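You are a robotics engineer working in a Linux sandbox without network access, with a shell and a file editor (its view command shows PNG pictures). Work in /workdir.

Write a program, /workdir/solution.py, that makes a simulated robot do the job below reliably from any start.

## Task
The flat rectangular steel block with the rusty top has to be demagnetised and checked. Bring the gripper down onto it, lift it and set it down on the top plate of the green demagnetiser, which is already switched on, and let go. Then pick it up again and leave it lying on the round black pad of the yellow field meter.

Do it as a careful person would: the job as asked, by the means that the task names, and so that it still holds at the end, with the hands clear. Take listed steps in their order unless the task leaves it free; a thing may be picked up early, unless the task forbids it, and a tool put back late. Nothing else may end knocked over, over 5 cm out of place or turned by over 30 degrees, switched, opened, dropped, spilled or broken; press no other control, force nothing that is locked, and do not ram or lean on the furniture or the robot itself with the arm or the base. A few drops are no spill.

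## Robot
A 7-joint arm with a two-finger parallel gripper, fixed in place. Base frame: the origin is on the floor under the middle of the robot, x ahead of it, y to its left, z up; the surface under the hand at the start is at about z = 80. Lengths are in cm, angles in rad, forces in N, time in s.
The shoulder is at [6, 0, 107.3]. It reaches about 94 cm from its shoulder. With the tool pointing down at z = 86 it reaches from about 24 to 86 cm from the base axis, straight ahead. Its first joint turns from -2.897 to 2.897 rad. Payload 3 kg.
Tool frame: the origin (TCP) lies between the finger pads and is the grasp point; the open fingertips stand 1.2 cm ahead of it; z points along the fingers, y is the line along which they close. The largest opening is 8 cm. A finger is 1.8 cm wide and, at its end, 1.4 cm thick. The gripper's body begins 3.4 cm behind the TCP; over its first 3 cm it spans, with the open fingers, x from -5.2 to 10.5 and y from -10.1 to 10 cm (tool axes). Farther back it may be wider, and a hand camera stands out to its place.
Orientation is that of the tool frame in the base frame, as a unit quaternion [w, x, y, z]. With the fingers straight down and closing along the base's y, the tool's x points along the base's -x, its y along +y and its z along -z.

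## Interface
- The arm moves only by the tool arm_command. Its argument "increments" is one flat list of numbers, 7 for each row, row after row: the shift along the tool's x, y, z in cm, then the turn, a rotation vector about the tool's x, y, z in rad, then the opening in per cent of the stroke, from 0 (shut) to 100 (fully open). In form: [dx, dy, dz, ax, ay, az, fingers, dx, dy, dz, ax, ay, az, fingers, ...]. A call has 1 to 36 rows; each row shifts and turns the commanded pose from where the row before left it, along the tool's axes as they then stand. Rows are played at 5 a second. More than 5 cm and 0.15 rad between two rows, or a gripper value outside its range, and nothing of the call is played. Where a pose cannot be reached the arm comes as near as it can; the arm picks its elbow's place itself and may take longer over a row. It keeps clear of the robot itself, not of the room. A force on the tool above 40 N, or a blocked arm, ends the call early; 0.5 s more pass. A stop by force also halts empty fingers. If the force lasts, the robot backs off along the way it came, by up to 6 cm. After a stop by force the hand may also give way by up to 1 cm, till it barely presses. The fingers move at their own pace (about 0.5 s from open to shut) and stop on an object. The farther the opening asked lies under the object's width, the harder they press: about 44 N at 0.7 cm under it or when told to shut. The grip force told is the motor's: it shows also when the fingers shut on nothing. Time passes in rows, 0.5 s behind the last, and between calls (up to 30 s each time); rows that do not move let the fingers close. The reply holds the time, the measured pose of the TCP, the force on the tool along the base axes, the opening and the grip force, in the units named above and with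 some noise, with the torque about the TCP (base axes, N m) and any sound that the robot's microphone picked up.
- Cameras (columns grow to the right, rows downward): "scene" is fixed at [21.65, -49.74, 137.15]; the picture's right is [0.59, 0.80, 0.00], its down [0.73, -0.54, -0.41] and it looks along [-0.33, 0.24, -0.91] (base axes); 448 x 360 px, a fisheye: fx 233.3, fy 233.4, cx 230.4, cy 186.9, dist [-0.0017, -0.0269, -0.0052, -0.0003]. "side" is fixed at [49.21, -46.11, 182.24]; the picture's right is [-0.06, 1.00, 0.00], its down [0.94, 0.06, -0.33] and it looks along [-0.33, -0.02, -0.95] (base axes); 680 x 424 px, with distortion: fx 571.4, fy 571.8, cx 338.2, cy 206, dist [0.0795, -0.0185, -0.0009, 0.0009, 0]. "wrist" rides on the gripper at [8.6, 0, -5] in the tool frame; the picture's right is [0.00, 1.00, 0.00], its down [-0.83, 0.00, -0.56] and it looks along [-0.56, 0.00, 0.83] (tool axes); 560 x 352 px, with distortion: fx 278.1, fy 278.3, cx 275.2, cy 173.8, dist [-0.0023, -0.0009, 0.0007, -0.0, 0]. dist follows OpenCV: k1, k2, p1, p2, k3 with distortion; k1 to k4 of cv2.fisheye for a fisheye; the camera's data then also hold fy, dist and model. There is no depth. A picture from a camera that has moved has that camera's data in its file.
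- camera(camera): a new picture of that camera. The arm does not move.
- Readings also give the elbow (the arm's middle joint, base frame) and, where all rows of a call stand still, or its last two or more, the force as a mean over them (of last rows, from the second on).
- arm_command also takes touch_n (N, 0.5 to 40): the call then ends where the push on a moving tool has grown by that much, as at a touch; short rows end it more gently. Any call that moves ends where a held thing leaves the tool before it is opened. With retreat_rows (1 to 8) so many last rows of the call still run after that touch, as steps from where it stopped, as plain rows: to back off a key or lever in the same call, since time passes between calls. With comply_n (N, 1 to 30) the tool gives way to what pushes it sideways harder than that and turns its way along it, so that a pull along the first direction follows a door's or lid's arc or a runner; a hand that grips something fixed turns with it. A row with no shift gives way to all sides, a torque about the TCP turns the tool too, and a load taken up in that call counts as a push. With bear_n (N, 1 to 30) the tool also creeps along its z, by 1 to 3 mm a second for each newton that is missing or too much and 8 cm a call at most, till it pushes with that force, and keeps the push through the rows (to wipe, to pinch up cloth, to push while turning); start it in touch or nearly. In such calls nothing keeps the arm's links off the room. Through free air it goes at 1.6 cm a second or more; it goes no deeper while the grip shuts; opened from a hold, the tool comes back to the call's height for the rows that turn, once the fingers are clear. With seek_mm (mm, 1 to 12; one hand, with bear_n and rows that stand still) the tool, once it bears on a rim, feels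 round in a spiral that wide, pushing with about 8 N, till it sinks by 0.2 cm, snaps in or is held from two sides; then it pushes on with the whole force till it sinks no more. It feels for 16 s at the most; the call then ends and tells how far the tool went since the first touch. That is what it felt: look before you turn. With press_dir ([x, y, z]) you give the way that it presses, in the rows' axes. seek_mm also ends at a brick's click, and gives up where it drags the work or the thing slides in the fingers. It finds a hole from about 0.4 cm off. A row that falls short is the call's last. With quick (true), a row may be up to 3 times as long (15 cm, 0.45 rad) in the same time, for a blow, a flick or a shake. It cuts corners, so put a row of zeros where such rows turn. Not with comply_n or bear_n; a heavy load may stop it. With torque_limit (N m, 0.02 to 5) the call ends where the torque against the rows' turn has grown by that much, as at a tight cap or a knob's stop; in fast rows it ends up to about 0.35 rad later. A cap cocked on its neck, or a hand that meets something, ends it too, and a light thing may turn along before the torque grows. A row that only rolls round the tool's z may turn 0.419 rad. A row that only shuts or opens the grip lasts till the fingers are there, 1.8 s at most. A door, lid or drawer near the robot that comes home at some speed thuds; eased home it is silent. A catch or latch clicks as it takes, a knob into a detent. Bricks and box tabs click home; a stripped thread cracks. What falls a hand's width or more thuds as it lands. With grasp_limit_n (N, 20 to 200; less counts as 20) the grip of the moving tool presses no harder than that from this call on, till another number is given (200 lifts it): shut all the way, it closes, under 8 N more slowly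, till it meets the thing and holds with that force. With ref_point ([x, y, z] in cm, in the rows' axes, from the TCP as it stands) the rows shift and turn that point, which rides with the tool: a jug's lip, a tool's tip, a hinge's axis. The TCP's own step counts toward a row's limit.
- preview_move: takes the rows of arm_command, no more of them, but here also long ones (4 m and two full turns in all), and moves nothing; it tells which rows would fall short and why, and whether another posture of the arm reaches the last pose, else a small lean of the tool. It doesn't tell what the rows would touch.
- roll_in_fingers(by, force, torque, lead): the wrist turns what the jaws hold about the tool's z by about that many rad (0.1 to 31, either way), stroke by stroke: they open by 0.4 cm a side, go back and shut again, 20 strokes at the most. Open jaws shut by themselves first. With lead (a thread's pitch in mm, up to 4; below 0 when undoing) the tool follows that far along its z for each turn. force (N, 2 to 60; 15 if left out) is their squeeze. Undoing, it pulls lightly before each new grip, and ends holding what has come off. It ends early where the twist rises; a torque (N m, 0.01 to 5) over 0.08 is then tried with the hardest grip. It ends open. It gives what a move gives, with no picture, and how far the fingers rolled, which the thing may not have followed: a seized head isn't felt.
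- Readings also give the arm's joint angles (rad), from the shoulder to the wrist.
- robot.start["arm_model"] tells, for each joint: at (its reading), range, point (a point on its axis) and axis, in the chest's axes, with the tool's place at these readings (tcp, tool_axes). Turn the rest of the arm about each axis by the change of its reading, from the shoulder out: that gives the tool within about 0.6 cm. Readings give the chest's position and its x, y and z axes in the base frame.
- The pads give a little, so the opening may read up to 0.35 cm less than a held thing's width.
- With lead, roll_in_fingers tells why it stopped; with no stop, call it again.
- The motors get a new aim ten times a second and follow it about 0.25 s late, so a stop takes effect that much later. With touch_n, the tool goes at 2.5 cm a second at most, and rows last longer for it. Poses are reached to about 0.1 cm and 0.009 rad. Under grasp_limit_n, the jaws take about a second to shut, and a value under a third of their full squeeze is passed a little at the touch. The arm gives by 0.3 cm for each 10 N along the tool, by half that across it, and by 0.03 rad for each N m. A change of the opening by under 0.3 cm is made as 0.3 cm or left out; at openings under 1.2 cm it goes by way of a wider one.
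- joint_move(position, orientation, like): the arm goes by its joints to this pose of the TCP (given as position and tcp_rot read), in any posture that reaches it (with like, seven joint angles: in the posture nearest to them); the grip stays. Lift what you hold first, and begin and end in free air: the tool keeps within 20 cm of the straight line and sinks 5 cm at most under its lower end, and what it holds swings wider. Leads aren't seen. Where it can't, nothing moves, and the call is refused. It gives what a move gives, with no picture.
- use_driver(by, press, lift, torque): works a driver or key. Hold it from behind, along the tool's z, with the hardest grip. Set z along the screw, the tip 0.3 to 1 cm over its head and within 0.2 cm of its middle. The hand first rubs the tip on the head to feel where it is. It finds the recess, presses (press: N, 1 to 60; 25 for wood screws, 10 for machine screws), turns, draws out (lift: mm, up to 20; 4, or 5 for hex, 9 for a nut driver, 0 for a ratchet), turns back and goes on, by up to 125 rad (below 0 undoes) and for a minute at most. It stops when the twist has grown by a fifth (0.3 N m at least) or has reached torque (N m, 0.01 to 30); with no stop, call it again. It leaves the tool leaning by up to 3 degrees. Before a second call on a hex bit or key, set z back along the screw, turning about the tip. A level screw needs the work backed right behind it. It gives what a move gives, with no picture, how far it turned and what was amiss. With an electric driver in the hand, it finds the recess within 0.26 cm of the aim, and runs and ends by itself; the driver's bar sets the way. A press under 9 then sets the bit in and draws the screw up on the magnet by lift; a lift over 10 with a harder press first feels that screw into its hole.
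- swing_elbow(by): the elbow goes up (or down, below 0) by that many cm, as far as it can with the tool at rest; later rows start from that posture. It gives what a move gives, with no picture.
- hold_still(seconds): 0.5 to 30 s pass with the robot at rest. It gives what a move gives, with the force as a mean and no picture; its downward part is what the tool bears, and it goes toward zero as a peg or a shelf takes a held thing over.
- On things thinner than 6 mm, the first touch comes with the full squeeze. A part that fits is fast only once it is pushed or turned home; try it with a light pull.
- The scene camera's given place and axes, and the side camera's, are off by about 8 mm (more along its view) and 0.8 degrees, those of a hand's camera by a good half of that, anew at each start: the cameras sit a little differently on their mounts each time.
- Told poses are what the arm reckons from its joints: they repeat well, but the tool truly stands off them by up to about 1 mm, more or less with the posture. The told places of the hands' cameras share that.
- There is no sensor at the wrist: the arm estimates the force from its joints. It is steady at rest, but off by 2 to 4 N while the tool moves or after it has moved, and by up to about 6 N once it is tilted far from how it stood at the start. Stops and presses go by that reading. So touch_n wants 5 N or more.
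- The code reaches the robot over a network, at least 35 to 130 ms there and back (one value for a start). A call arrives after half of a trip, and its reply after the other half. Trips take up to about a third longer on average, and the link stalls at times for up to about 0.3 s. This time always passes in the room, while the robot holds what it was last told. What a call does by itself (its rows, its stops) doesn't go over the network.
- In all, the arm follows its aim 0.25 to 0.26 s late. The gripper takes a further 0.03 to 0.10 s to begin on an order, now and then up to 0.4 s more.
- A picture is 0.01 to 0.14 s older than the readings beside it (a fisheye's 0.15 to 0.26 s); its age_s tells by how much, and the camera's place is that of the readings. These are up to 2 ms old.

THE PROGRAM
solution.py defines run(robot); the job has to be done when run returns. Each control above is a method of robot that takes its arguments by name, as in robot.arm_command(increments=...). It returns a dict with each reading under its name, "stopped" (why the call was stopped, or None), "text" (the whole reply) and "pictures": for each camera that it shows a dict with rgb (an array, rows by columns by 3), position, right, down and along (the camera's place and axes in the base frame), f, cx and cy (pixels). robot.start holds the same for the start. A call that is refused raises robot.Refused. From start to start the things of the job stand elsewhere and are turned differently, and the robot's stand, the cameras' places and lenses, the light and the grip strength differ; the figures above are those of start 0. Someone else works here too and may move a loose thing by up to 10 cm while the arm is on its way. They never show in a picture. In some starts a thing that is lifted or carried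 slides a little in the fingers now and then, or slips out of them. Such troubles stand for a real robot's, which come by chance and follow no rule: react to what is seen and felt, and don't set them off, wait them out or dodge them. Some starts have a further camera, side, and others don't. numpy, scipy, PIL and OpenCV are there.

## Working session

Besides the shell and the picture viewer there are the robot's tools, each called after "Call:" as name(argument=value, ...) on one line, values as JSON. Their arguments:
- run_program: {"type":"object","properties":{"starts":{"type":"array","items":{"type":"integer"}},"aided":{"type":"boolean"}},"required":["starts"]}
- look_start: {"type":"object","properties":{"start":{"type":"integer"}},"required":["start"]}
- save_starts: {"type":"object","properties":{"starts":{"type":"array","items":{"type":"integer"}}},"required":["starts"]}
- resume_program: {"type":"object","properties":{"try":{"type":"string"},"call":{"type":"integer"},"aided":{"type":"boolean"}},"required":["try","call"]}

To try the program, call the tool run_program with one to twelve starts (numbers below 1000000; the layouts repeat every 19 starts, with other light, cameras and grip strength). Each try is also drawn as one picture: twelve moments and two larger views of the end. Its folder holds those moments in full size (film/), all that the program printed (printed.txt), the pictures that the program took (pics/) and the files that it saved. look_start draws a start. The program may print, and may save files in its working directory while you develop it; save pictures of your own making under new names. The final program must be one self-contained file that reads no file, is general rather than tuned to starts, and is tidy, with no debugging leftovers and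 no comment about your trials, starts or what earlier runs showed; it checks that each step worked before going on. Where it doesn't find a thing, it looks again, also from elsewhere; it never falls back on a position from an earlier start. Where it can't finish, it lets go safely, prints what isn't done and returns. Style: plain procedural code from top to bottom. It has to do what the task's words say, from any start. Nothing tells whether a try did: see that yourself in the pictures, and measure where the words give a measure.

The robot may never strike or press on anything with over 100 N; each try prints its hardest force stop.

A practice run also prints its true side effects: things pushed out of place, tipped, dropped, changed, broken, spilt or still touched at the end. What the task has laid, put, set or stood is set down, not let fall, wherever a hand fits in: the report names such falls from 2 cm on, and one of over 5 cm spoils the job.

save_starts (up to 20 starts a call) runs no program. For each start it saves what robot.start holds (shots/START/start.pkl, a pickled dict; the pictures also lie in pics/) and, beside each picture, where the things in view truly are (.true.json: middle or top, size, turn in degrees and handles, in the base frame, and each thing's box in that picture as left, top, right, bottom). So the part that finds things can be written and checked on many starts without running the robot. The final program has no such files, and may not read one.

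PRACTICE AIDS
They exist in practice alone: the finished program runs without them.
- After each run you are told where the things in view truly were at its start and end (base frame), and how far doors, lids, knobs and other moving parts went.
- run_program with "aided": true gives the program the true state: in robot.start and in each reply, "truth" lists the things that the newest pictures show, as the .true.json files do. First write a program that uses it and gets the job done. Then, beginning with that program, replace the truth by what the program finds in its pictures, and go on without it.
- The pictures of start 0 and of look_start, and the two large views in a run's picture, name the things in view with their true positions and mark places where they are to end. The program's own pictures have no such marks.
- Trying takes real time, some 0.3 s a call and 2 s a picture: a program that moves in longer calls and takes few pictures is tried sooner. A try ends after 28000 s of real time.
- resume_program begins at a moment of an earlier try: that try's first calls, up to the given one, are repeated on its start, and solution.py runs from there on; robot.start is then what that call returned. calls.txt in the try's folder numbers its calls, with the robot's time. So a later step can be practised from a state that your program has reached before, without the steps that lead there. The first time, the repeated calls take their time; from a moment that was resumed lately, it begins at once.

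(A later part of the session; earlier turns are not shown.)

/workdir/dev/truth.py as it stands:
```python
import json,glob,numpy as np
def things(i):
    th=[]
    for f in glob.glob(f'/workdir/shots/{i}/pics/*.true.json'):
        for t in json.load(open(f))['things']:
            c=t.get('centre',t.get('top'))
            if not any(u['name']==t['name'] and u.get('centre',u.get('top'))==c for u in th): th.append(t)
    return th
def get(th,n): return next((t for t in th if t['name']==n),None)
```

Call:
run_program(starts=[19,20,21,22,25,27,31,32,34,36], aided=true)

```text
start 19: the program ran to its end; ended at 77 s after 45 calls; force stops 0; side effects: none; picture: runs/005_start19/film.png
truly, at the start (base frame, cm): flat steel block middle [38.6, -44.5, 81.7], turned 80.0 degrees; demagnetiser plate top [-2.0, -82.5, 88.5], turned -180.0 degrees; field meter pad top [6.8, -45.0, 84.2], turned 180.0 degrees; steel bush middle [24.3, -56.5, 82.0], turned 170.0 degrees; field meter middle [6.8, -44.0, 82.1], turned 180.0 degrees; tare key middle [37.6, -65.3, 85.0], slid to -0.0 (shut 0.0, open 0.2); field meter on key middle [3.0, -38.9, 84.1], slid to -0.0 (shut 0.0, open 0.2); steel bush middle [16.3, -60.0, 82.5], turned 178.0 degrees; steel bush middle [8.3, -56.5, 83.0], turned -174.0 degrees
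truly, at the end (base frame, cm): flat steel block middle [6.8, -45.0, 85.9], turned 90.0 degrees; demagnetiser plate top [-2.0, -82.5, 88.5], turned -180.0 degrees; field meter pad top [6.8, -45.0, 84.2], turned -180.0 degrees; field meter middle [6.8, -44.1, 82.1], turned -180.0 degrees; field meter on key middle [3.0, -38.9, 84.1], slid to -0.0 (shut 0.0, open 0.2); steel bush middle [8.3, -56.5, 83.0], turned -174.0 degrees; steel bush middle [16.3, -60.0, 82.5], turned 178.0 degrees; steel bush middle [24.3, -56.5, 82.0], turned 170.0 degrees; wire brush middle [6.8, -69.0, 82.0], turned -178.0 degrees; grease tin middle [26.3, -69.0, 81.7], turned -180.0 degrees; demagnetiser switch middle [-9.4, -73.9, 84.4], turned to 22.0 degrees (shut -22.0, open 22.0); tare key middle [37.6, -65.3, 85.0], slid to -0.0 (shut 0.0, open 0.2)
truly, parts that move: tare key slides from 0 (shut) to 2 (open) mm: -0 at the start, -0 to -0 on the way, -0 at the end; field meter on key slides from 0 (shut) to 2 (open) mm: -0 at the start, -0 to -0 on the way, -0 at the end; demagnetiser switch turns from -22 (shut) to 22 (open) degrees: 22 at the start, 22 to 22 on the way, 22 at the end

start 20: the program ran to its end; ended at 76 s after 45 calls; force stops 0; side effects: none; picture: runs/005_start20/film.png
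truly, at the start (base frame, cm): flat steel block middle [34.1, 32.8, 81.7], turned -115.0 degrees; demagnetiser plate top [82.5, -2.0, 88.5], turned -90.0 degrees; field meter pad top [34.7, -5.0, 84.2], turned -90.0 degrees; flanged stub middle [46.2, 44.0, 82.2], turned -90.0 degrees; tare key middle [55.0, 25.8, 85.0], slid to -0.0 (shut 0.0, open 0.2); steel bush middle [46.2, 12.5, 82.0], turned -100.0 degrees; parts scale middle [68.0, 33.0, 83.4], turned -90.0 degrees
truly, at the end (base frame, cm): flat steel block middle [34.7, -5.0, 85.9], turned -180.0 degrees; demagnetiser plate top [82.5, -2.0, 88.5], turned -90.0 degrees; field meter pad top [34.7, -5.0, 84.2], turned -90.0 degrees; field meter middle [33.8, -5.0, 82.1], turned -90.0 degrees; field meter on key middle [28.6, -8.8, 84.1], slid to -0.0 (shut 0.0, open 0.2); steel bush middle [46.2, -3.5, 83.0], turned -84.0 degrees; steel bush middle [49.7, 4.5, 82.5], turned -92.0 degrees; steel bush middle [46.2, 12.5, 82.0], turned -100.0 degrees; wire brush middle [58.7, -5.0, 82.0], turned -88.0 degrees; grease tin middle [58.7, 14.5, 81.7], turned -90.0 degrees; tare key middle [55.0, 25.8, 85.0], slid to -0.0 (shut 0.0, open 0.2); demagnetiser switch middle [73.9, -9.4, 84.4], turned to 22.0 degrees (shut -22.0, open 22.0); gauge zero button middle [48.1, -40.2, 109.3], slid to -0.0 (shut 0.0, open 0.4); height gauge middle [54.0, -42.0, 104.7], turned -90.0 degrees; gauge probe middle [51.5, -42.0, 105.5], slid to 0.0 (shut 0.0, open 10.5); gauge on button middle [48.1, -43.8, 109.3], slid to -0.0 (shut 0.0, open 0.4)
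truly, parts that move: tare key slides from 0 (shut) to 2 (open) mm: -0 at the start, -0 to -0 on the way, -0 at the end; field meter on key slides from 0 (shut) to 2 (open) mm: -0 at the start, -0 to -0 on the way, -0 at the end; gauge zero button slides from 0 (shut) to 4 (open) mm: -0 at the start, -0 to -0 on the way, -0 at the end; gauge probe slides from 0 (shut) to 105 (open) mm: 0 at the start, 0 to 0 on the way, 0 at the end; demagnetiser switch turns from -22 (shut) to 22 (open) degrees: 22 at the start, 22 to 22 on the way, 22 at the end; gauge on button slides from 0 (shut) to 4 (open) mm: -0 at the start, -0 to -0 on the way, -0 at the end; spray bottle trigger turns from 0 (shut) to 20 (open) degrees: -0 at the start, -0 to -0 on the way, -0 at the end

start 21: the program ran to its end; ended at 68 s after 45 calls; force stops 0; side effects: none; picture: runs/005_start21/film.png
truly, at the start (base frame, cm): flat steel block middle [53.6, 18.4, 81.7], turned -29.0 degrees; demagnetiser plate top [77.5, -7.0, 88.5], turned -90.0 degrees; field meter pad top [44.0, -10.0, 84.2], turned -90.0 degrees; gauge zero button middle [43.1, -45.2, 109.3], slid to -0.0 (shut 0.0, open 0.4); gauge probe middle [46.5, -47.0, 105.5], slid to 0.0 (shut 0.0, open 10.5); field meter on key middle [37.9, -13.8, 84.1], slid to -0.0 (shut 0.0, open 0.2); height gauge middle [49.0, -47.0, 104.7], turned -90.0 degrees; field meter middle [43.0, -10.0, 82.1], turned -90.0 degrees; steel bush middle [55.5, -8.5, 83.0], turned -84.0 degrees; steel bush middle [59.0, -0.5, 82.5], turned -92.0 degrees; demagnetiser switch middle [68.9, -14.4, 84.4], turned to 22.0 degrees (shut -22.0, open 22.0)
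truly, at the end (base frame, cm): flat steel block middle [44.1, -10.0, 85.9], turned 0.0 degrees; demagnetiser plate top [77.5, -7.0, 88.5], turned -90.0 degrees; field meter pad top [44.0, -10.0, 84.2], turned -90.0 degrees; field meter middle [43.1, -10.0, 82.1], turned -90.0 degrees; field meter on key middle [37.9, -13.8, 84.1], slid to -0.0 (shut 0.0, open 0.2); steel bush middle [55.5, -8.5, 83.0], turned -84.0 degrees; steel bush middle [59.0, -0.5, 82.5], turned -92.0 degrees; steel bush middle [55.5, 7.5, 82.0], turned -100.0 degrees; wire brush middle [68.0, -10.0, 82.0], turned -88.0 degrees; demagnetiser switch middle [68.9, -14.4, 84.4], turned to 22.0 degrees (shut -22.0, open 22.0); grease tin middle [68.0, 9.5, 81.7], turned -90.0 degrees; tare key middle [64.1, 20.6, 85.0], slid to -0.0 (shut 0.0, open 0.2); height gauge middle [49.0, -47.0, 104.7], turned -90.0 degrees; gauge zero button middle [43.1, -45.2, 109.3], slid to -0.0 (shut 0.0, open 0.4); gauge probe middle [46.5, -47.0, 105.5], slid to 0.0 (shut 0.0, open 10.5)
truly, parts that move: gauge zero button slides from 0 (shut) to 4 (open) mm: -0 at the start, -0 to -0 on the way, -0 at the end; gauge probe slides from 0 (shut) to 105 (open) mm: 0 at the start, 0 to 0 on the way, 0 at the end; field meter on key slides from 0 (shut) to 2 (open) mm: -0 at the start, -0 to -0 on the way, -0 at the end; demagnetiser switch turns from -22 (shut) to 22 (open) degrees: 22 at the start, 22 to 22 on the way, 22 at the end; tare key slides from 0 (shut) to 2 (open) mm: -0 at the start, -0 to -0 on the way, -0 at the end; spray bottle trigger turns from 0 (shut) to 20 (open) degrees: -0 at the start, -0 to -0 on the way, -0 at the end

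start 22: the program ran to its end; ended at 76 s after 49 calls; force stops 0; side effects: none; picture: runs/005_start22/film.png
truly, at the start (base frame, cm): flat steel block middle [48.8, 50.7, 81.7], turned -18.0 degrees; demagnetiser plate top [87.5, -2.0, 88.5], turned -90.0 degrees; field meter pad top [50.0, 8.0, 84.2], turned -90.0 degrees
truly, at the end (base frame, cm): flat steel block middle [50.0, 8.1, 85.9], turned 0.0 degrees; demagnetiser plate top [87.5, -2.0, 88.5], turned -90.0 degrees; field meter pad top [50.0, 8.0, 84.2], turned -90.0 degrees; field meter middle [49.1, 8.0, 82.1], turned -90.0 degrees; field meter on key middle [43.9, 4.2, 84.1], slid to -0.0 (shut 0.0, open 0.2); steel bush middle [61.5, 9.5, 83.0], turned -84.0 degrees; steel bush middle [65.0, 17.5, 82.5], turned -92.0 degrees; steel bush middle [61.5, 25.5, 82.0], turned -100.0 degrees; wire brush middle [74.0, 8.0, 82.0], turned -88.0 degrees; grease tin middle [74.0, 27.5, 81.7], turned -90.0 degrees; demagnetiser switch middle [78.9, -9.4, 84.4], turned to 22.0 degrees (shut -22.0, open 22.0); tare key middle [70.3, 38.8, 85.0], slid to -0.0 (shut 0.0, open 0.2)
truly, parts that move: field meter on key slides from 0 (shut) to 2 (open) mm: -0 at the start, -0 to -0 on the way, -0 at the end; gauge zero button slides from 0 (shut) to 4 (open) mm: -0 at the start, -0 to -0 on the way, -0 at the end; demagnetiser switch turns from -22 (shut) to 22 (open) degrees: 22 at the start, 22 to 22 on the way, 22 at the end; tare key slides from 0 (shut) to 2 (open) mm: -0 at the start, -0 to -0 on the way, -0 at the end; spray bottle trigger turns from 0 (shut) to 20 (open) degrees: -0 at the start, -0 to -0 on the way, -0 at the end; gauge probe slides from 0 (shut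) to 105 (open) mm: 0 at the start, 0 to 0 on the way, 0 at the end
moved [48.8 50.7 81.7] [51.7, 45.8, 81.7]
moved [51.7 45.8 81.7] [53.2, 43.3, 81.7]

start 25: the program ran to its end; ended at 71 s after 45 calls; force stops 0; side effects: none; picture: runs/005_start25/film.png
truly, at the start (base frame, cm): flat steel block middle [38.9, 15.0, 81.7], turned 125.0 degrees; demagnetiser plate top [82.5, -2.0, 88.5], turned -90.0 degrees; field meter pad top [36.6, -5.0, 84.2], turned -90.0 degrees; steel bush middle [48.1, -3.5, 83.0], turned -84.0 degrees; steel bush middle [51.6, 4.5, 82.5], turned -92.0 degrees; field meter middle [35.6, -5.0, 82.1], turned -90.0 degrees; steel bush middle [48.1, 12.5, 82.0], turned -100.0 degrees; wire brush middle [60.6, -5.0, 82.0], turned -88.0 degrees; field meter on key middle [30.5, -8.8, 84.1], slid to -0.0 (shut 0.0, open 0.2); grease tin middle [60.6, 14.5, 81.7], turned -90.0 degrees; tare key middle [56.9, 25.8, 85.0], slid to -0.0 (shut 0.0, open 0.2); demagnetiser switch middle [73.9, -9.4, 84.4], turned to 22.0 degrees (shut -22.0, open 22.0); bench light switch middle [75.9, -26.0, 129.0], turned to -22.0 degrees (shut -22.0, open 22.0); gauge probe middle [51.5, -42.0, 105.5], slid to 0.0 (shut 0.0, open 10.5); bath cleaner bottle middle [79.0, -12.0, 140.9], turned -90.0 degrees
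truly, at the end (base frame, cm): flat steel block middle [36.4, -4.9, 85.9], turned -180.0 degrees; demagnetiser plate top [82.5, -2.0, 88.5], turned -90.0 degrees; field meter pad top [36.6, -5.0, 84.2], turned -90.0 degrees; field meter middle [35.6, -5.0, 82.1], turned -90.0 degrees; field meter on key middle [30.5, -8.8, 84.1], slid to -0.0 (shut 0.0, open 0.2); steel bush middle [48.1, -3.5, 83.0], turned -84.0 degrees; steel bush middle [51.6, 4.5, 82.5], turned -92.0 degrees; steel bush middle [48.1, 12.5, 82.0], turned -100.0 degrees; wire brush middle [60.6, -5.0, 82.0], turned -88.0 degrees; grease tin middle [60.6, 14.5, 81.7], turned -90.0 degrees; tare key middle [56.9, 25.8, 85.0], slid to -0.0 (shut 0.0, open 0.2); demagnetiser switch middle [73.9, -9.4, 84.4], turned to 22.0 degrees (shut -22.0, open 22.0); height gauge middle [54.0, -42.0, 104.7], turned -90.0 degrees; gauge probe middle [51.5, -42.0, 105.5], slid to 0.0 (shut 0.0, open 10.5)
truly, parts that move: field meter on key slides from 0 (shut) to 2 (open) mm: -0 at the start, -0 to -0 on the way, -0 at the end; tare key slides from 0 (shut) to 2 (open) mm: -0 at the start, -0 to -0 on the way, -0 at the end; demagnetiser switch turns from -22 (shut) to 22 (open) degrees: 22 at the start, 22 to 22 on the way, 22 at the end; bench light switch turns from -22 (shut) to 22 (open) degrees: -22 at the start, -22 to -22 on the way, -22 at the end; gauge probe slides from 0 (shut) to 105 (open) mm: 0 at the start, 0 to 0 on the way, 0 at the end; spray bottle trigger turns from 0 (shut) to 20 (open) degrees: -0 at the start, -0 to -0 on the way, -0 at the end

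start 27: the program ran to its end; ended at 84 s after 55 calls; force stops 0; side effects: none; picture: runs/005_start27/film.png
truly, at the start (base frame, cm): flat steel block middle [51.1, 33.0, 81.7], turned 2.0 degrees; demagnetiser plate top [87.5, -7.0, 88.5], turned -90.0 degrees; field meter pad top [50.0, -6.9, 84.2], turned -90.0 degrees; steel bush middle [61.5, 10.6, 82.0], turned -100.0 degrees; flanged stub middle [61.5, 42.1, 82.2], turned -90.0 degrees; tare key middle [70.3, 23.9, 85.0], slid to -0.0 (shut 0.0, open 0.2); steel bush middle [65.0, 2.6, 82.5], turned -92.0 degrees; field meter middle [49.0, -6.9, 82.1], turned -90.0 degrees; field meter on key middle [43.9, -10.7, 84.1], slid to -0.0 (shut 0.0, open 0.2); grease tin middle [74.0, 12.6, 81.7], turned -90.0 degrees; steel bush middle [61.5, -5.4, 83.0], turned -84.0 degrees
truly, at the end (base frame, cm): flat steel block middle [49.9, -6.9, 85.9], turned 0.0 degrees; demagnetiser plate top [87.5, -7.0, 88.5], turned -90.0 degrees; field meter pad top [50.0, -6.9, 84.2], turned -90.0 degrees; field meter middle [49.1, -6.9, 82.1], turned -90.0 degrees; field meter on key middle [43.9, -10.7, 84.1], slid to -0.0 (shut 0.0, open 0.2); steel bush middle [61.5, -5.4, 83.0], turned -84.0 degrees; steel bush middle [65.0, 2.6, 82.5], turned -92.0 degrees; steel bush middle [61.5, 10.6, 82.0], turned -100.0 degrees; wire brush middle [74.0, -6.9, 82.0], turned -88.0 degrees; demagnetiser switch middle [78.9, -14.4, 84.4], turned to 22.0 degrees (shut -22.0, open 22.0); grease tin middle [74.0, 12.6, 81.7], turned -90.0 degrees; tare key middle [70.3, 23.9, 85.0], slid to -0.0 (shut 0.0, open 0.2); height gauge middle [59.0, -47.0, 104.7], turned -90.0 degrees; gauge zero button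 middle [53.1, -45.2, 109.3], slid to -0.0 (shut 0.0, open 0.4); gauge probe middle [56.5, -47.0, 105.5], slid to 0.0 (shut 0.0, open 10.5)
truly, parts that move: tare key slides from 0 (shut) to 2 (open) mm: -0 at the start, -0 to -0 on the way, -0 at the end; field meter on key slides from 0 (shut) to 2 (open) mm: -0 at the start, -0 to -0 on the way, -0 at the end; demagnetiser switch turns from -22 (shut) to 22 (open) degrees: 22 at the start, 22 to 22 on the way, 22 at the end; gauge zero button slides from 0 (shut) to 4 (open) mm: -0 at the start, -0 to -0 on the way, -0 at the end; gauge probe slides from 0 (shut) to 105 (open) mm: 0 at the start, 0 to 0 on the way, 0 at the end; gauge on button slides from 0 (shut) to 4 (open) mm: -0 at the start, -0 to -0 on the way, -0 at the end; spray bottle trigger turns from 0 (shut) to 20 (open) degrees: -0 at the start, -0 to -0 on the way, -0 at the end
LOST from [87.6 -7.  90.2] at [87.57 -6.93 93.36] -> [87.6, -7.1, 90.2] 0

start 31: the program ran to its end; ended at 96 s after 65 calls; force stops 0; side effects: wire brush was pushed out of place; flat block was dropped, not set down; picture: runs/005_start31/film.png
truly, at the start (base frame, cm): flat steel block middle [41.1, 32.5, 81.7], turned -97.0 degrees; demagnetiser plate top [87.5, 3.0, 88.5], turned -90.0 degrees; field meter pad top [41.5, 0.0, 84.2], turned -90.0 degrees; field meter on key middle [35.4, -3.8, 84.1], slid to -0.0 (shut 0.0, open 0.2); field meter middle [40.5, 0.0, 82.1], turned -90.0 degrees; gauge zero button middle [53.1, -35.2, 109.3], slid to -0.0 (shut 0.0, open 0.4); steel bush middle [53.0, 1.5, 83.0], turned -84.0 degrees; gauge on button middle [53.1, -38.8, 109.3], slid to -0.0 (shut 0.0, open 0.4); gauge probe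 middle [56.5, -37.0, 105.5], slid to 0.0 (shut 0.0, open 10.5); gauge lever middle [51.0, -42.4, 115.7], turned to 0.0 degrees (shut 0.0, open 70.0); steel bush middle [56.5, 9.5, 82.5], turned -92.0 degrees; wire brush middle [65.5, 0.0, 82.0], turned -88.0 degrees; height gauge middle [59.0, -37.0, 104.7], turned -90.0 degrees; steel bush middle [53.0, 17.5, 82.0], turned -100.0 degrees
truly, at the end (base frame, cm): 
truly, parts that move: field meter on key slides from 0 (shut) to 2 (open) mm: -0 at the start, -0 to -0 on the way, -0 at the end; gauge zero button slides from 0 (shut) to 4 (open) mm: -0 at the start, -0 to -0 on the way, -0 at the end; gauge on button slides from 0 (shut) to 4 (open) mm: -0 at the start, -0 to -0 on the way, -0 at the end; gauge probe slides from 0 (shut) to 105 (open) mm: 0 at the start, 0 to 0 on the way, 0 at the end; gauge lever turns from 0 (shut) to 70 (open) degrees: 0 at the start, 0 to 0 on the way, 0 at the end; tare key slides from 0 (shut) to 2 (open) mm: -0 at the start, -0 to -0 on the way, -0 at the end; demagnetiser switch turns from -22 (shut) to 22 (open) degrees: 22 at the start, 22 to 22 on the way, 22 at the end
LOST from [41.1 32.5 81.7] at [41.11 32.48 92.83] -> [41.6, 32.6, 81.7] 0
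LOST from [87.3  3.  90.2] at [70.46  2.92 93.05] -> [87.3, 3.2, 92.7] 0
LOST from [87.3  3.2 92.7] at [87.37  3.16 92.93] -> [87.3, 3.2, 92.7] 0
LOST from [87.3  3.2 92.7] at [87.26  3.17 92.94] -> [87.3, 3.2, 92.7] 0

start 32: the program ran to its end; ended at 78 s after 49 calls; force stops 0; side effects: none; picture: runs/005_start32/film.png
truly, at the start (base frame, cm): flat steel block middle [27.5, 43.6, 81.7], turned -58.0 degrees; demagnetiser plate top [66.8, 56.9, 88.5], turned -45.0 degrees; field meter pad top [47.3, 23.4, 84.2], turned -45.0 degrees; field meter on key middle [45.7, 16.4, 84.1], slid to -0.0 (shut 0.0, open 0.2); field meter middle [46.6, 22.7, 82.1], turned -45.0 degrees; steel bush middle [43.1, 43.9, 82.0], turned -55.0 degrees; steel bush middle [54.4, 32.6, 83.0], turned -39.0 degrees; steel bush middle [51.2, 40.7, 82.5], turned -47.0 degrees; tare key middle [39.9, 59.5, 85.0], slid to -0.0 (shut 0.0, open 0.2); grease tin middle [50.5, 54.2, 81.7], turned -45.0 degrees
truly, at the end (base frame, cm): flat steel block middle [47.2, 23.3, 85.9], turned -135.0 degrees; demagnetiser plate top [66.8, 56.9, 88.5], turned -45.0 degrees; field meter pad top [47.3, 23.4, 84.2], turned -45.0 degrees; field meter middle [46.6, 22.7, 82.1], turned -45.0 degrees; field meter on key middle [45.7, 16.4, 84.1], slid to -0.0 (shut 0.0, open 0.2); steel bush middle [54.4, 32.6, 83.0], turned -39.0 degrees; steel bush middle [51.2, 40.7, 82.5], turned -47.0 degrees; steel bush middle [43.1, 43.9, 82.0], turned -55.0 degrees; wire brush middle [64.3, 40.4, 82.0], turned -43.0 degrees; demagnetiser switch middle [66.0, 45.6, 84.4], turned to 22.0 degrees (shut -22.0, open 22.0); height gauge middle [75.0, 8.5, 104.7], turned -45.0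 degrees; grease tin middle [50.5, 54.2, 81.7], turned -45.0 degrees; gauge probe middle [73.2, 6.7, 105.5], slid to 0.0 (shut 0.0, open 10.5); tare key middle [39.9, 59.5, 85.0], slid to -0.0 (shut 0.0, open 0.2); gauge lever middle [73.1, -1.0, 115.7], turned to 0.0 degrees (shut 0.0, open 70.0)
truly, parts that move: field meter on key slides from 0 (shut) to 2 (open) mm: -0 at the start, -0 to -0 on the way, -0 at the end; tare key slides from 0 (shut) to 2 (open) mm: -0 at the start, -0 to -0 on the way, -0 at the end; demagnetiser switch turns from -22 (shut) to 22 (open) degrees: 22 at the start, 22 to 22 on the way, 22 at the end; gauge probe slides from 0 (shut) to 105 (open) mm: 0 at the start, 0 to 0 on the way, 0 at the end; gauge lever turns from 0 (shut) to 70 (open) degrees: 0 at the start, 0 to 0 on the way, 0 at the end; top drawer slides from 0 (shut) to 400 (open) mm: 0 at the start, 0 to 0 on the way, 0 at the end
moved [27.5 43.6 81.7] [29.2, 44.4, 81.7]
moved [29.2 44.4 81.7] [32.5, 45.9, 81.7]

start 34: the program ran to its end; ended at 75 s after 45 calls; force stops 0; side effects: none; picture: runs/005_start34/film.png
truly, at the start (base frame, cm): flat steel block middle [29.3, 53.7, 81.7], turned -128.0 degrees; demagnetiser plate top [82.5, -2.0, 88.5], turned -90.0 degrees; field meter pad top [45.0, 10.4, 84.2], turned -90.0 degrees; field meter on key middle [38.9, 6.6, 84.1], slid to -0.0 (shut 0.0, open 0.2); field meter middle [44.0, 10.4, 82.1], turned -90.0 degrees; steel bush middle [56.5, 11.9, 83.0], turned -84.0 degrees; steel bush middle [60.0, 19.9, 82.5], turned -92.0 degrees; steel bush middle [56.5, 27.9, 82.0], turned -100.0 degrees; wire brush middle [69.0, 10.4, 82.0], turned -88.0 degrees; demagnetiser switch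 middle [73.9, -9.4, 84.4], turned to 22.0 degrees (shut -22.0, open 22.0)
truly, at the end (base frame, cm): flat steel block middle [45.0, 10.4, 85.9], turned -180.0 degrees; demagnetiser plate top [82.5, -2.0, 88.5], turned -90.0 degrees; field meter pad top [45.0, 10.4, 84.2], turned -90.0 degrees; field meter middle [44.1, 10.4, 82.1], turned -90.0 degrees; field meter on key middle [38.9, 6.6, 84.1], slid to -0.0 (shut 0.0, open 0.2); steel bush middle [56.5, 11.9, 83.0], turned -84.0 degrees; steel bush middle [60.0, 19.9, 82.5], turned -92.0 degrees; steel bush middle [56.5, 27.9, 82.0], turned -100.0 degrees; wire brush middle [69.0, 10.4, 82.0], turned -88.0 degrees; grease tin middle [69.0, 29.9, 81.7], turned -90.0 degrees; demagnetiser switch middle [73.9, -9.4, 84.4], turned to 22.0 degrees (shut -22.0, open 22.0); tare key middle [65.3, 41.2, 85.0], slid to -0.0 (shut 0.0, open 0.2)
truly, parts that move: field meter on key slides from 0 (shut) to 2 (open) mm: -0 at the start, -0 to -0 on the way, -0 at the end; demagnetiser switch turns from -22 (shut) to 22 (open) degrees: 22 at the start, 22 to 22 on the way, 22 at the end; gauge zero button slides from 0 (shut) to 4 (open) mm: -0 at the start, -0 to -0 on the way, -0 at the end; gauge probe slides from 0 (shut) to 105 (open) mm: 0 at the start, 0 to 0 on the way, 0 at the end; tare key slides from 0 (shut) to 2 (open) mm: -0 at the start, -0 to -0 on the way, -0 at the end; spray bottle trigger turns from 0 (shut) to 20 (open) degrees: -0 at the start, -0 to -0 on the way, -0 at the end; bench light switch turns from -22 (shut) to 22 (open) degrees: -22 at the start, -22 to -22 on the way, -22 at the end

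start 36: the program ran to its end; ended at 73 s after 45 calls; force stops 0; side effects: none; picture: runs/005_start36/film.png
truly, at the start (base frame, cm): flat steel block middle [43.0, 55.5, 81.7], turned -97.0 degrees; demagnetiser plate top [87.5, 3.0, 88.5], turned -90.0 degrees; field meter pad top [50.0, 9.9, 84.2], turned -90.0 degrees; field meter on key middle [43.9, 6.1, 84.1], slid to -0.0 (shut 0.0, open 0.2); field meter middle [49.0, 9.9, 82.1], turned -90.0 degrees; steel bush middle [61.5, 11.4, 83.0], turned -84.0 degrees; steel bush middle [65.0, 19.4, 82.5], turned -92.0 degrees; steel bush middle [61.5, 27.4, 82.0], turned -100.0 degrees
truly, at the end (base frame, cm): flat steel block middle [50.1, 10.0, 85.9], turned -180.0 degrees; demagnetiser plate top [87.5, 3.0, 88.5], turned -90.0 degrees; field meter pad top [50.0, 9.9, 84.2], turned -90.0 degrees; field meter middle [49.1, 9.9, 82.1], turned -90.0 degrees; field meter on key middle [43.9, 6.1, 84.1], slid to -0.0 (shut 0.0, open 0.2); steel bush middle [61.5, 11.4, 83.0], turned -84.0 degrees; steel bush middle [65.0, 19.4, 82.5], turned -92.0 degrees; steel bush middle [61.5, 27.4, 82.0], turned -100.0 degrees; wire brush middle [74.0, 9.9, 82.0], turned -88.0 degrees; grease tin middle [74.0, 29.4, 81.7], turned -90.0 degrees; demagnetiser switch middle [78.9, -4.4, 84.4], turned to 22.0 degrees (shut -22.0, open 22.0); tare key middle [70.3, 40.7, 85.0], slid to -0.0 (shut 0.0, open 0.2)
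truly, parts that move: field meter on key slides from 0 (shut) to 2 (open) mm: -0 at the start, -0 to -0 on the way, -0 at the end; gauge probe slides from 0 (shut) to 105 (open) mm: 0 at the start, 0 to 0 on the way, 0 at the end; gauge lever turns from 0 (shut) to 70 (open) degrees: 0 at the start, 0 to 0 on the way, 0 at the end; demagnetiser switch turns from -22 (shut) to 22 (open) degrees: 22 at the start, 22 to 22 on the way, 22 at the end; tare key slides from 0 (shut) to 2 (open) mm: -0 at the start, -0 to -0 on the way, -0 at the end; bench light switch turns from -22 (shut) to 22 (open) degrees: -22 at the start, -22 to -22 on the way, -22 at the end
```

```bash
cd /workdir; cut -c1-135 runs/005_start31/log.txt | sed -n '14,50p'; grep -n "block" runs/005_start22/log.txt | sed -n '6,12p'; grep -n -A3 -B3 "lost" runs/005_start27/log.txt | cut -c1-150;  python3 - <<'E'
import pickle,cv2,numpy as np
D=pickle.load(open('/workdir/runs/005_start31/data.pkl','rb'))
print([d['tag'] for d in D])
ims=[D[i]['pic']['rgb'][...,::-1] for i in range(len(D)) if D[i]['tag']=='lost'][:2]
ims.append(cv2.resize(cv2.imread(sorted(__import__('glob').glob('/workdir/runs/005_start31/film/*'))[-1]),(560,352)))
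cv2.imwrite('/workdir/dev/a.png',np.hstack(ims))
E
```

```text
move to [41.1 32.5 99.7] 25.6 [41.06, 32.36, 99.53] F [0.6, 0.2, 0.9] T [-0.1, 0.14, -0.05] 8.01 0.0 [0.234, -0.127, 0.51, 2.412, 0.084
    high block [41.1, 32.5, 81.7] -97.0 0 pad [41.5, 0.0, 84.2]
move to [41.1 32.5 88.7] 27.4 [41.09, 32.47, 88.79] F [-1.2, 2.0, 0.0] T [-0.32, 0.12, -0.05] 8.01 0.1 [0.229, 0.101, 0.501, 2.55, 0.14
    hover block [41.1, 32.5, 81.7] -97.0 0 pad [41.5, 0.0, 84.2]
move to [41.1 32.5 82. ] 31.1 [41.05, 32.47, 81.93] F [0.9, 0.2, 1.0] T [-0.01, 0.16, -0.07] 8.01 0.1 [0.286, 0.312, 0.407, 2.539, -0.0
    around block [41.1, 32.5, 81.7] -97.0 0 pad [41.5, 0.0, 84.2]
shut 32.6 [41.09, 32.5, 81.91] F [0.15, -0.59, 1.4] T [0.05, 0.09, -0.1] 6.0 34.5 [0.284, 0.314, 0.408, 2.539, -0.077, 0.199, -0.705]  
move to [41.1 32.5 93. ] 35.5 [41.11, 32.48, 92.83] F [-0.9, 2.0, 0.0] T [-0.16, 0.01, -0.06] 0.0 25.2 [0.164, -0.014, 0.572, 2.538, 0.
    lost block [41.6, 32.6, 81.7] -94.0 0 pad [41.5, 0.0, 84.2]
move to [41.6 32.6 99.7] 38.4 [41.57, 32.55, 99.7] F [-0.3, 0.6, -1.4] T [-0.06, 0.2, 0.03] 8.01 0.0 [0.162, -0.115, 0.576, 2.389, 0.08
    high block [41.6, 32.6, 81.7] -94.0 0 pad [41.5, 0.0, 84.2]
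move to [41.6 32.6 88.7] 40.1 [41.61, 32.67, 88.76] F [-1.2, 0.6, 0.3] T [0.09, 0.04, -0.01] 8.01 0.2 [0.159, 0.12, 0.562, 2.532, 0.133
    hover block [41.6, 32.6, 81.7] -94.0 0 pad [41.5, 0.0, 84.2]
move to [41.6 32.6 82. ] 43.8 [41.62, 32.52, 81.99] F [-2.8, 0.1, 0.0] T [0.03, -0.23, -0.07] 8.01 0.1 [0.267, 0.321, 0.419, 2.52, -0.0
    around block [41.6, 32.6, 81.7] -94.0 0 pad [41.5, 0.0, 84.2]
shut 45.4 [41.62, 32.51, 82.0] F [-2.77, 0.51, 0.18] T [0.16, -0.04, -0.17] 6.0 34.9 [0.271, 0.319, 0.415, 2.517, -0.075, 0.23, -0.766]
move to [41.6 32.6 93. ] 48.4 [41.59, 32.52, 92.99] F [0.1, -1.3, -18.1] T [0.18, 0.16, 0.0] 6.0 34.8 [0.147, -0.007, 0.583, 2.52, 0.23
    held block [41.5, 32.6, 92.7] -94.0 1 pad [41.5, 0.0, 84.2]
move to [67.5  3.  93. ] 53.2 [67.65, 3.16, 92.85] F [-1.6, -0.3, -15.5] T [0.09, -0.01, -0.16] 6.0 35.2 [-0.068, 0.321, 0.122, 2.08, -
move to [87.5  3.  93. ] 56.6 [87.5, 2.92, 93.11] F [-1.9, 0.7, -17.8] T [-0.16, -0.07, -0.06] 6.0 35.0 [-0.014, 0.974, 0.093, 0.963, -
    heldlow block [87.5, 3.0, 92.9] 180.0 1 pad [41.5, 0.0, 84.2]
move to [87.5  3.  89.5] 61.3 [87.43, 2.89, 90.51] F [-0.4, 1.5, -13.8] T [-0.25, 0.02, -0.08] 6.0 34.9 [-0.012, 1.009, 0.089, 0.967, -
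open 63.7 [87.42, 2.89, 90.43] F [-1.28, -0.15, -1.63] T [-0.05, -0.05, -0.08] 8.01 0.0 [-0.016, 1.002, 0.093, 0.984, -0.091, 1.0, 0.06
move to [87.5  3.  96.5] 65.3 [87.52, 3.02, 96.51] F [-1.7, 0.9, -2.3] T [-0.05, -0.03, -0.04] 8.01 0.1 [-0.005, 0.953, 0.086, 0.916, -
    placed block [87.3, 3.0, 90.2] -180.0 0 pad [41.5, 0.0, 84.2]
move to [87.3  3.  97.2] 66.4 [87.33, 3.01, 97.17] F [-0.7, -0.1, -1.0] T [0.06, 0.08, -0.01] 8.01 0.1 [-0.012, 0.934, 0.093, 0.934, -0
    hover block [87.3, 3.0, 90.2] -180.0 0 pad [41.5, 0.0, 84.2]
move to [87.3  3.  90.5] 70.1 [87.29, 2.98, 90.5] F [-1.2, -0.1, 0.1] T [0.21, 0.04, -0.05] 8.01 0.2 [-0.012, 0.993, 0.087, 0.998, -0.0
    around block [87.3, 3.0, 90.2] -180.0 0 pad [41.5, 0.0, 84.2]
shut 71.6 [87.29, 2.95, 90.51] F [1.11, -1.24, 0.3] T [0.06, 0.28, -0.14] 6.0 35.3 [-0.012, 0.991, 0.086, 1.002, -0.087, 0.991, 0.073] 
move to [87.3  3.  93. ] 72.8 [87.3, 3.13, 92.98] F [-1.7, 1.0, -17.4] T [-0.03, 0.02, -0.18] 6.0 34.8 [-0.005, 0.972, 0.082, 0.972, -0
    held block [87.3, 3.2, 92.7] -180.0 0 pad [41.5, 0.0, 84.2]
move to [67.5  3.  93. ] 75.2 [70.46, 2.92, 93.05] F [-2.3, -0.1, 1.3] T [0.06, -0.19, -0.17] 0.0 24.1 [-0.045, 0.387, 0.094, 1.976, -0
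    lost block [87.3, 3.2, 92.7] -180.0 0 pad [41.5, 0.0, 84.2]
move to [87.3  3.2 99.7] 78.9 [87.28, 3.25, 99.67] F [-2.5, -0.4, -2.0] T [0.04, 0.01, 0.05] 7.99 0.1 [0.0, 0.922, 0.08, 0.894, -0.077,
    hover block [87.3, 3.2, 92.7] -180.0 0 pad [41.5, 0.0, 84.2]
move to [87.3  3.2 93. ] 82.6 [87.28, 3.25, 93.03] F [-1.6, 0.6, 1.0] T [0.0, -0.05, -0.07] 7.99 0.2 [-0.002, 0.965, 0.077, 0.984, -0.0
12:    plate block [48.8, 50.7, 81.7] -18.0 0 pad [50.0, 8.0, 84.2]
15:    high block [48.8, 50.7, 81.7] -18.0 0 pad [50.0, 8.0, 84.2]
17:    hover block [51.7, 45.8, 81.7] -14.0 0 pad [50.0, 8.0, 84.2]
19:    hover block [53.2, 43.3, 81.7] -14.0 0 pad [50.0, 8.0, 84.2]
21:    hover block [53.2, 43.3, 81.7] -14.0 0 pad [50.0, 8.0, 84.2]
23:    around block [53.2, 43.3, 81.7] -14.0 0 pad [50.0, 8.0, 84.2]
26:    held block [53.4, 43.4, 92.7] -14.0 0 pad [50.0, 8.0, 84.2]
35-move to [87.6 -7.  93. ] 59.5 [87.73, -7.0, 94.07] F [-0.4, -1.9, 3.5] T [0.23, -0.07, 0.05] 6.14 0.0 [0.038, 1.005, -0.244, 0.909, 0.246, 1.084, -
36-    held block [87.6, -7.1, 90.2] 0.0 0 pad [50.0, -6.9, 84.2]
37-move to [67.5 -7.  93. ] 60.8 [87.57, -6.93, 93.36] F [-0.4, -0.6, 0.5] T [0.03, -0.04, 0.01] 0.0 19.4 [0.04, 1.004, -0.243, 0.929, 0.246, 1.07, -0
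38:    lost block [87.6, -7.1, 90.2] 0.0 0 pad [50.0, -6.9, 84.2]
39-move to [87.6 -7.1 97.2] 63.6 [87.59, -7.08, 97.19] F [0.0, 0.5, 0.2] T [0.02, 0.09, -0.13] 7.98 0.2 [0.033, 0.977, -0.244, 0.876, 0.237, 1.147, -0
40-    hover block [87.6, -7.1, 90.2] 0.0 0 pad [50.0, -6.9, 84.2]
41-move to [87.6 -7.1 90.5] 67.3 [87.61, -7.08, 90.5] F [0.0, 0.9, 1.6] T [-0.1, -0.03, -0.04] 7.98 0.1 [0.031, 1.042, -0.229, 0.925, 0.243, 1.038, -0
['ring', 'ring', 'cal', 'cal', 'cal', 'plate', 'high', 'hover', 'around', 'lost', 'high', 'hover', 'around', 'held', 'heldlow', 'placed', 'hover', 'around', 'held', 'lost', 'hover', 'around', 'lost', 'hover', 'around', 'lost']
```

View /workdir/dev/a.png

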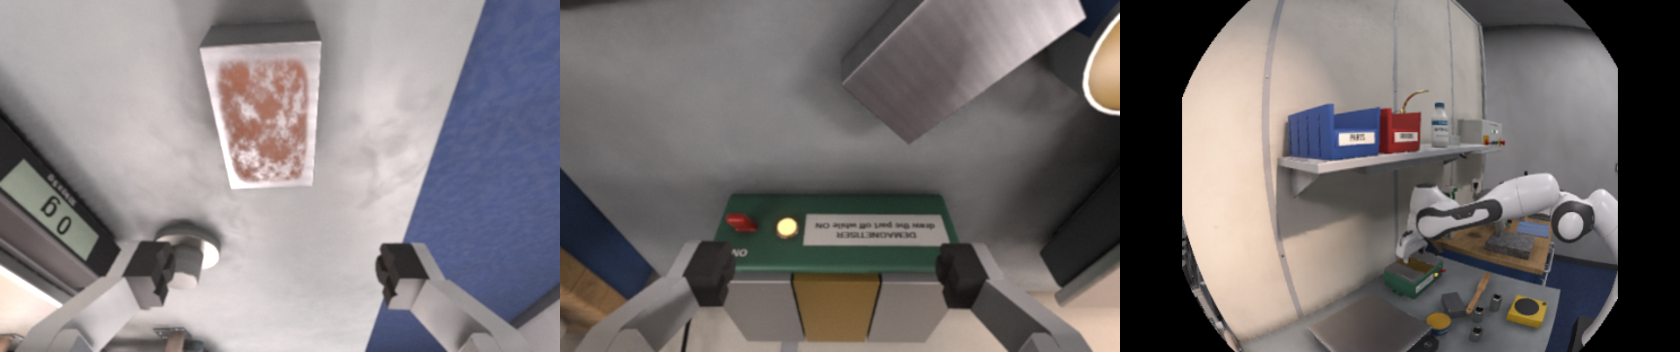

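```bash
cd /workdir; sed -n 35p runs/005_start27/log.txt | cut -c130-; cat > dev/vision.py <<'E'
import cv2
import numpy as np
from scipy import ndimage
from scipy.optimize import least_squares
from scipy.spatial.transform import Rotation

BENCH_Z = 80.0
BLOCK = np.array([10.0, 6.0, 3.5])
PLATE_Z = BENCH_Z + 8.5
STRIP = np.array([13.6, 5.0])
PAD_Z = BENCH_Z + 4.2
PAD_RADIUS = 4.5
UP = np.array([0.0, 0.0, 1.0])


def heading(yaw):
    return np.array([np.cos(yaw), np.sin(yaw), 0.0])


def wrap(angle, period=2 * np.pi):
    return (angle + period / 2) % period - period / 2


def make_view(picture, shift):
    """A wrist picture, freed of distortion and colour cast, with its camera moved by shift."""
    K = np.array([[picture["f"], 0, picture["cx"]], [0, picture.get("fy", picture["f"]), picture["cy"]], [0, 0, 1]])
    rgb = cv2.undistort(np.ascontiguousarray(picture["rgb"]), K, np.array(picture.get("dist", np.zeros(5)), float))
    rgb = cv2.GaussianBlur(rgb.astype(np.float32), (0, 0), 0.8) + 1
    top = rgb.max(axis=2)
    grey = (rgb.min(axis=2) > 0.75 * top) & (top > 50) & (top < 245)
    if grey.sum() > 1000:
        cast = np.median(rgb[grey] / rgb[grey].mean(axis=1, keepdims=True), axis=0)
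        rgb = rgb / cast.astype(np.float32)
    axes = np.array([picture["right"], picture["down"], picture["along"]], float)
    return {"rgb": rgb, "matrix": K @ axes, "eye": np.array(picture["position"], float) + shift}


def project(view, points):
    h = (points - view["eye"]) @ view["matrix"].T
    return h[..., :2] / np.maximum(h[..., 2:], 1e-3)


def on_plane(view, pixels, z):
    rays = np.concatenate([pixels, np.ones(pixels.shape[:-1] + (1,))], axis=-1) @ np.linalg.inv(view["matrix"]).T
    return view["eye"] + rays * (z - view["eye"][2]) / np.minimum(rays[..., 2:], -1e-3)


def sample(image, pixels):
    """The image at pixels (rows by columns by 2); zero outside it."""
    return cv2.remap(image, np.clip(pixels, -9, 9999).astype(np.float32), None, cv2.INTER_LINEAR)


def hsv(rgb):
    h, s, v = cv2.split(cv2.cvtColor(rgb, cv2.COLOR_RGB2HSV))
    return (h + 60) % 360 - 60, s, v


def blobs(view, mask, z, least=30):
    """The mask's connected parts as (pixel count, pixels, smallest rectangle round them at height z)."""
    count, labels, stats, _ = cv2.connectedComponentsWithStats(mask.astype(np.uint8))
    found = []
    for i in range(1, count):
        if stats[i, cv2.CC_STAT_AREA] >= least:
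            part = labels == i
            outline = max(cv2.findContours(part.astype(np.uint8), cv2.RETR_EXTERNAL, cv2.CHAIN_APPROX_NONE)[0], key=len)
            points = on_plane(view, outline[:, 0].astype(float), z)[:, :2]
            (x, y), (a, b), turn = cv2.minAreaRect(points.astype(np.float32))
            found.append({"mask": part, "outline": points, "centre": np.array([x, y, z]),
                          "size": np.array([max(a, b), min(a, b)]), "yaw": np.radians(turn if a >= b else turn + 90)})
    return found


def share(view, mask, points):
    """The share of the visible points that fall on the mask."""
    pixels = project(view, points)[None]
    seen = sample(np.ones(mask.shape, np.float32), pixels).sum()
    return sample(mask.astype(np.float32), pixels).sum() / max(seen, 0.25 * len(points))


def circle(centre, radius, n=60):
    turns = np.linspace(0, 2 * np.pi, n, endpoint=False)
    return centre + radius * np.stack([np.cos(turns), np.sin(turns), 0 * turns], axis=1)


def find_pad(view):
    """The black disc in the yellow case: its centre, its apparent radius and how much of its rim shows."""
    h, s, v = hsv(view["rgb"])
    yellow = (h > 36) & (h < 62) & (s > 0.5) & (v > 60)
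    yellowness = view["rgb"][..., :2].mean(axis=2) - view["rgb"][..., 2]
    best = None
    for case in blobs(view, yellow, PAD_Z, 200):
        dark = (v < 0.6 * np.median(v[case["mask"]])) & (s < 0.45)
        hull = cv2.convexHull(cv2.findNonZero(case["mask"].astype(np.uint8)))
        inside = cv2.fillConvexPoly(np.zeros(dark.shape, np.uint8), hull, 1) > 0
        for disc in blobs(view, dark & inside, PAD_Z, 100):
            if not 1.2 < disc["size"][0] / PAD_RADIUS < 2.4:
                continue
            level = 0.5 * np.median(yellowness[case["mask"]])
            grown = ndimage.binary_dilation(disc["mask"], iterations=3)
            rim = rim_points(yellowness, level, grown)
            if len(rim) < 40:
                continue
            rim = on_plane(view, rim, PAD_Z)[:, :2]
            fit = least_squares(lambda p: np.linalg.norm(rim - p[:2], axis=1) - p[2],
                                [*disc["centre"][:2], PAD_RADIUS], loss="cauchy", f_scale=0.1)
            good = rim[np.abs(fit.fun) < 0.2] - fit.x[:2]
            cover = len(np.unique(np.floor(np.arctan2(good[:, 1], good[:, 0]) * 18 / np.pi))) / 36
            if abs(fit.x[2] / PAD_RADIUS - 1) < 0.15 and cover > 0.35 and (best is None or cover > best["cover"]):
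                best = {"centre": np.array([*fit.x[:2], PAD_Z]), "radius": fit.x[2], "cover": cover, "yaw": case["yaw"]}
    return best


def rim_points(image, level, region):
    """Where the image crosses the level inside the region, to a fraction of a pixel."""
    points = []
    for dx, dy in ((1, 0), (0, 1)):
        a, b = image[:image.shape[0] - dy, :image.shape[1] - dx] - level, image[dy:, dx:] - level
        rows, cols = np.nonzero((a * b < 0) & region[dy:, dx:])
        part = a[rows, cols] / (a[rows, cols] - b[rows, cols])
        points.append(np.stack([cols + dx * part, rows + dy * part], axis=1))
    return np.concatenate(points)
E
cat > dev/data.py <<'E'
import pickle,glob,numpy as np,sys,json
sys.path.insert(0,'/workdir/dev')
from scipy.spatial.transform import Rotation
from truth import things,get
def runs():
    for f in sorted(glob.glob('/workdir/runs/*/data.pkl')):
        D=pickle.load(open(f,'rb'))
        for d in D:
            q=d['tcp_rot'];d['R']=Rotation.from_quat([q[1],q[2],q[3],q[0]]).as_matrix()
        yield f.split('/')[-2],D
def shots():
    for f in sorted(glob.glob('/workdir/shots/*/start.pkl'),key=lambda s:int(s.split('/')[-2])):
        i=int(f.split('/')[-2]);s=pickle.load(open(f,'rb'))
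        seen={t['name']:t for t in json.load(open(f'/workdir/shots/{i}/pics/000_wrist.true.json'))['things']}
        yield i,s['pictures']['wrist'],{t['name']:t for t in things(i)},seen
E
cat > dev/t_pad.py <<'E'
from data import *
from vision import *
np.set_printoptions(precision=2,suppress=True,linewidth=170)
CAL={}
for name,D in runs():
    A=[];b=[]
    for d in D:
        if d['tag']=='cal':
            v=make_view(d['pic'],0);p=find_pad(v);m=v['eye']+(p['centre']-v['eye'])*PAD_RADIUS/p['radius']
            A.append(np.hstack([np.eye(3)[:,:2],-d['R']]));b.append(m-[0,0,PAD_Z]);tr=d['truth']['field meter pad']['top']
    A=np.vstack(A);b=np.concatenate(b);x=np.linalg.lstsq(A,b,rcond=None)[0]
    CAL[name]=x[2:]
    print(name,'shift',x[2:],'pad err',x[:2]-tr[:2],'res',np.abs(A@x-b).max().round(2),end=' | ')
    for d in D:
        p=find_pad(make_view(d['pic'],d['R']@x[2:]))
        if d['tag'] in('ring','heldpad') or (p and d['tag']!='cal'): print(d['tag'][:5],None if p is None else '%.1f/%.2f'%(np.linalg.norm(p['centre']-d['truth']['field meter pad']['top']),p['cover']),end=' ')
    print()
pickle.dump(CAL,open('/workdir/dev/cal.pkl','wb'))
for i,pic,T,seen in shots():
    p=find_pad(make_view(pic,0));print(i,None if p is None else '%.1f/%.2f'%(np.linalg.norm(p['centre']-T['field meter pad']['top']),p['cover']),end='; ')
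E
cd dev; time python3 t_pad.py
```

```text
9, 0.246, 1.084, -0.175]  
005_start19 shift [ 0.06 -0.02  0.67] pad err [-0.06 -0.07] res 0.02 | ring 0.5/0.86 ring 0.1/1.00 heldp 0.1/0.67 
005_start20 shift [-0.26 -0.41  0.62] pad err [ 0.03 -0.02] res 0.02 | ring None ring 0.3/0.83 heldp 0.0/0.50 
005_start21 shift [-0.57  0.25  0.43] pad err [ 0.   -0.02] res 0.03 | ring None ring 0.2/1.00 heldp 0.1/0.44 place 0.0/0.42 
005_start22 shift [-0.75  0.3   0.99] pad err [ 0.05 -0.02] res 0.03 | ring 0.2/1.00 ring 0.3/1.00 heldp 0.1/0.61 
005_start25 shift [-0.09 -0.22  0.51] pad err [ 0.05 -0.09] res 0.01 | ring None ring 0.1/1.00 high 0.8/0.86 held 1.3/0.44 heldp 0.1/0.50 place 0.1/0.39 
005_start27 shift [ 0.51 -0.3   0.53] pad err [ 0.03 -0.  ] res 0.02 | ring 1.3/0.39 ring 0.5/1.00 heldp 0.1/0.67 heldl 0.4/0.39 
005_start31 shift [-0.36 -0.05 -0.51] pad err [ 0.06 -0.09] res 0.04 | ring 0.5/0.67 ring 0.1/1.00 
005_start32 shift [-0.22 -0.11  0.62] pad err [ 0.   -0.01] res 0.02 | ring None ring 0.4/1.00 heldp 0.1/0.58 
005_start34 shift [-0.03  0.09  0.04] pad err [ 0.02 -0.  ] res 0.04 | ring 0.3/1.00 ring 0.3/1.00 heldp 0.1/0.50 
005_start36 shift [-0.9  -0.03  0.96] pad err [-0.07 -0.03] res 0.03 | ring 0.6/1.00 ring 0.5/1.00 heldp 0.0/0.61 
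0 0.3/1.00; 1 0.2/1.00; 2 0.7/1.00; 3 0.6/1.00; 4 0.4/0.78; 5 None; 6 None; 7 0.6/1.00; 8 0.8/1.00; 9 0.6/0.81; 10 1.2/0.78; 11 0.1/1.00; 12 0.9/0.58; 13 0.6/0.97; 14 0.2/0.39; 15 0.6/0.97; 16 0.5/0.75; 17 1.0/1.00; 18 0.7/0.97; 
real	0m10.333s
user	0m10.464s
sys	0m0.602s
```

Call:
save_starts(starts=[38,39,40,41,42,43,44,45,46,47,48,49,50,51,52,53,54,55,56])

```text
shots/38: start.pkl, pics/000_scene.true.json, pics/000_wrist.true.json, pics/000_side.true.json
shots/39: start.pkl, pics/000_scene.true.json, pics/000_wrist.true.json, pics/000_side.true.json
shots/40: start.pkl, pics/000_scene.true.json, pics/000_wrist.true.json, pics/000_side.true.json
shots/41: start.pkl, pics/000_scene.true.json, pics/000_wrist.true.json, pics/000_side.true.json
shots/42: start.pkl, pics/000_scene.true.json, pics/000_wrist.true.json, pics/000_side.true.json
shots/43: start.pkl, pics/000_scene.true.json, pics/000_wrist.true.json, pics/000_side.true.json
shots/44: start.pkl, pics/000_scene.true.json, pics/000_wrist.true.json, pics/000_side.true.json
shots/45: start.pkl, pics/000_scene.true.json, pics/000_wrist.true.json, pics/000_side.true.json
shots/46: start.pkl, pics/000_scene.true.json, pics/000_wrist.true.json, pics/000_side.true.json
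shots/47: start.pkl, pics/000_scene.true.json, pics/000_wrist.true.json, pics/000_side.true.json
shots/48: start.pkl, pics/000_scene.true.json, pics/000_wrist.true.json, pics/000_side.true.json
shots/49: start.pkl, pics/000_scene.true.json, pics/000_wrist.true.json, pics/000_side.true.json
shots/50: start.pkl, pics/000_scene.true.json, pics/000_wrist.true.json, pics/000_side.true.json
shots/51: start.pkl, pics/000_scene.true.json, pics/000_wrist.true.json, pics/000_side.true.json
shots/52: start.pkl, pics/000_scene.true.json, pics/000_wrist.true.json, pics/000_side.true.json
shots/53: start.pkl, pics/000_scene.true.json, pics/000_wrist.true.json, pics/000_side.true.json
shots/54: start.pkl, pics/000_scene.true.json, pics/000_wrist.true.json, pics/000_side.true.json
shots/55: start.pkl, pics/000_scene.true.json, pics/000_wrist.true.json, pics/000_side.true.json
shots/56: start.pkl, pics/000_scene.true.json, pics/000_wrist.true.json, pics/000_side.true.json
```

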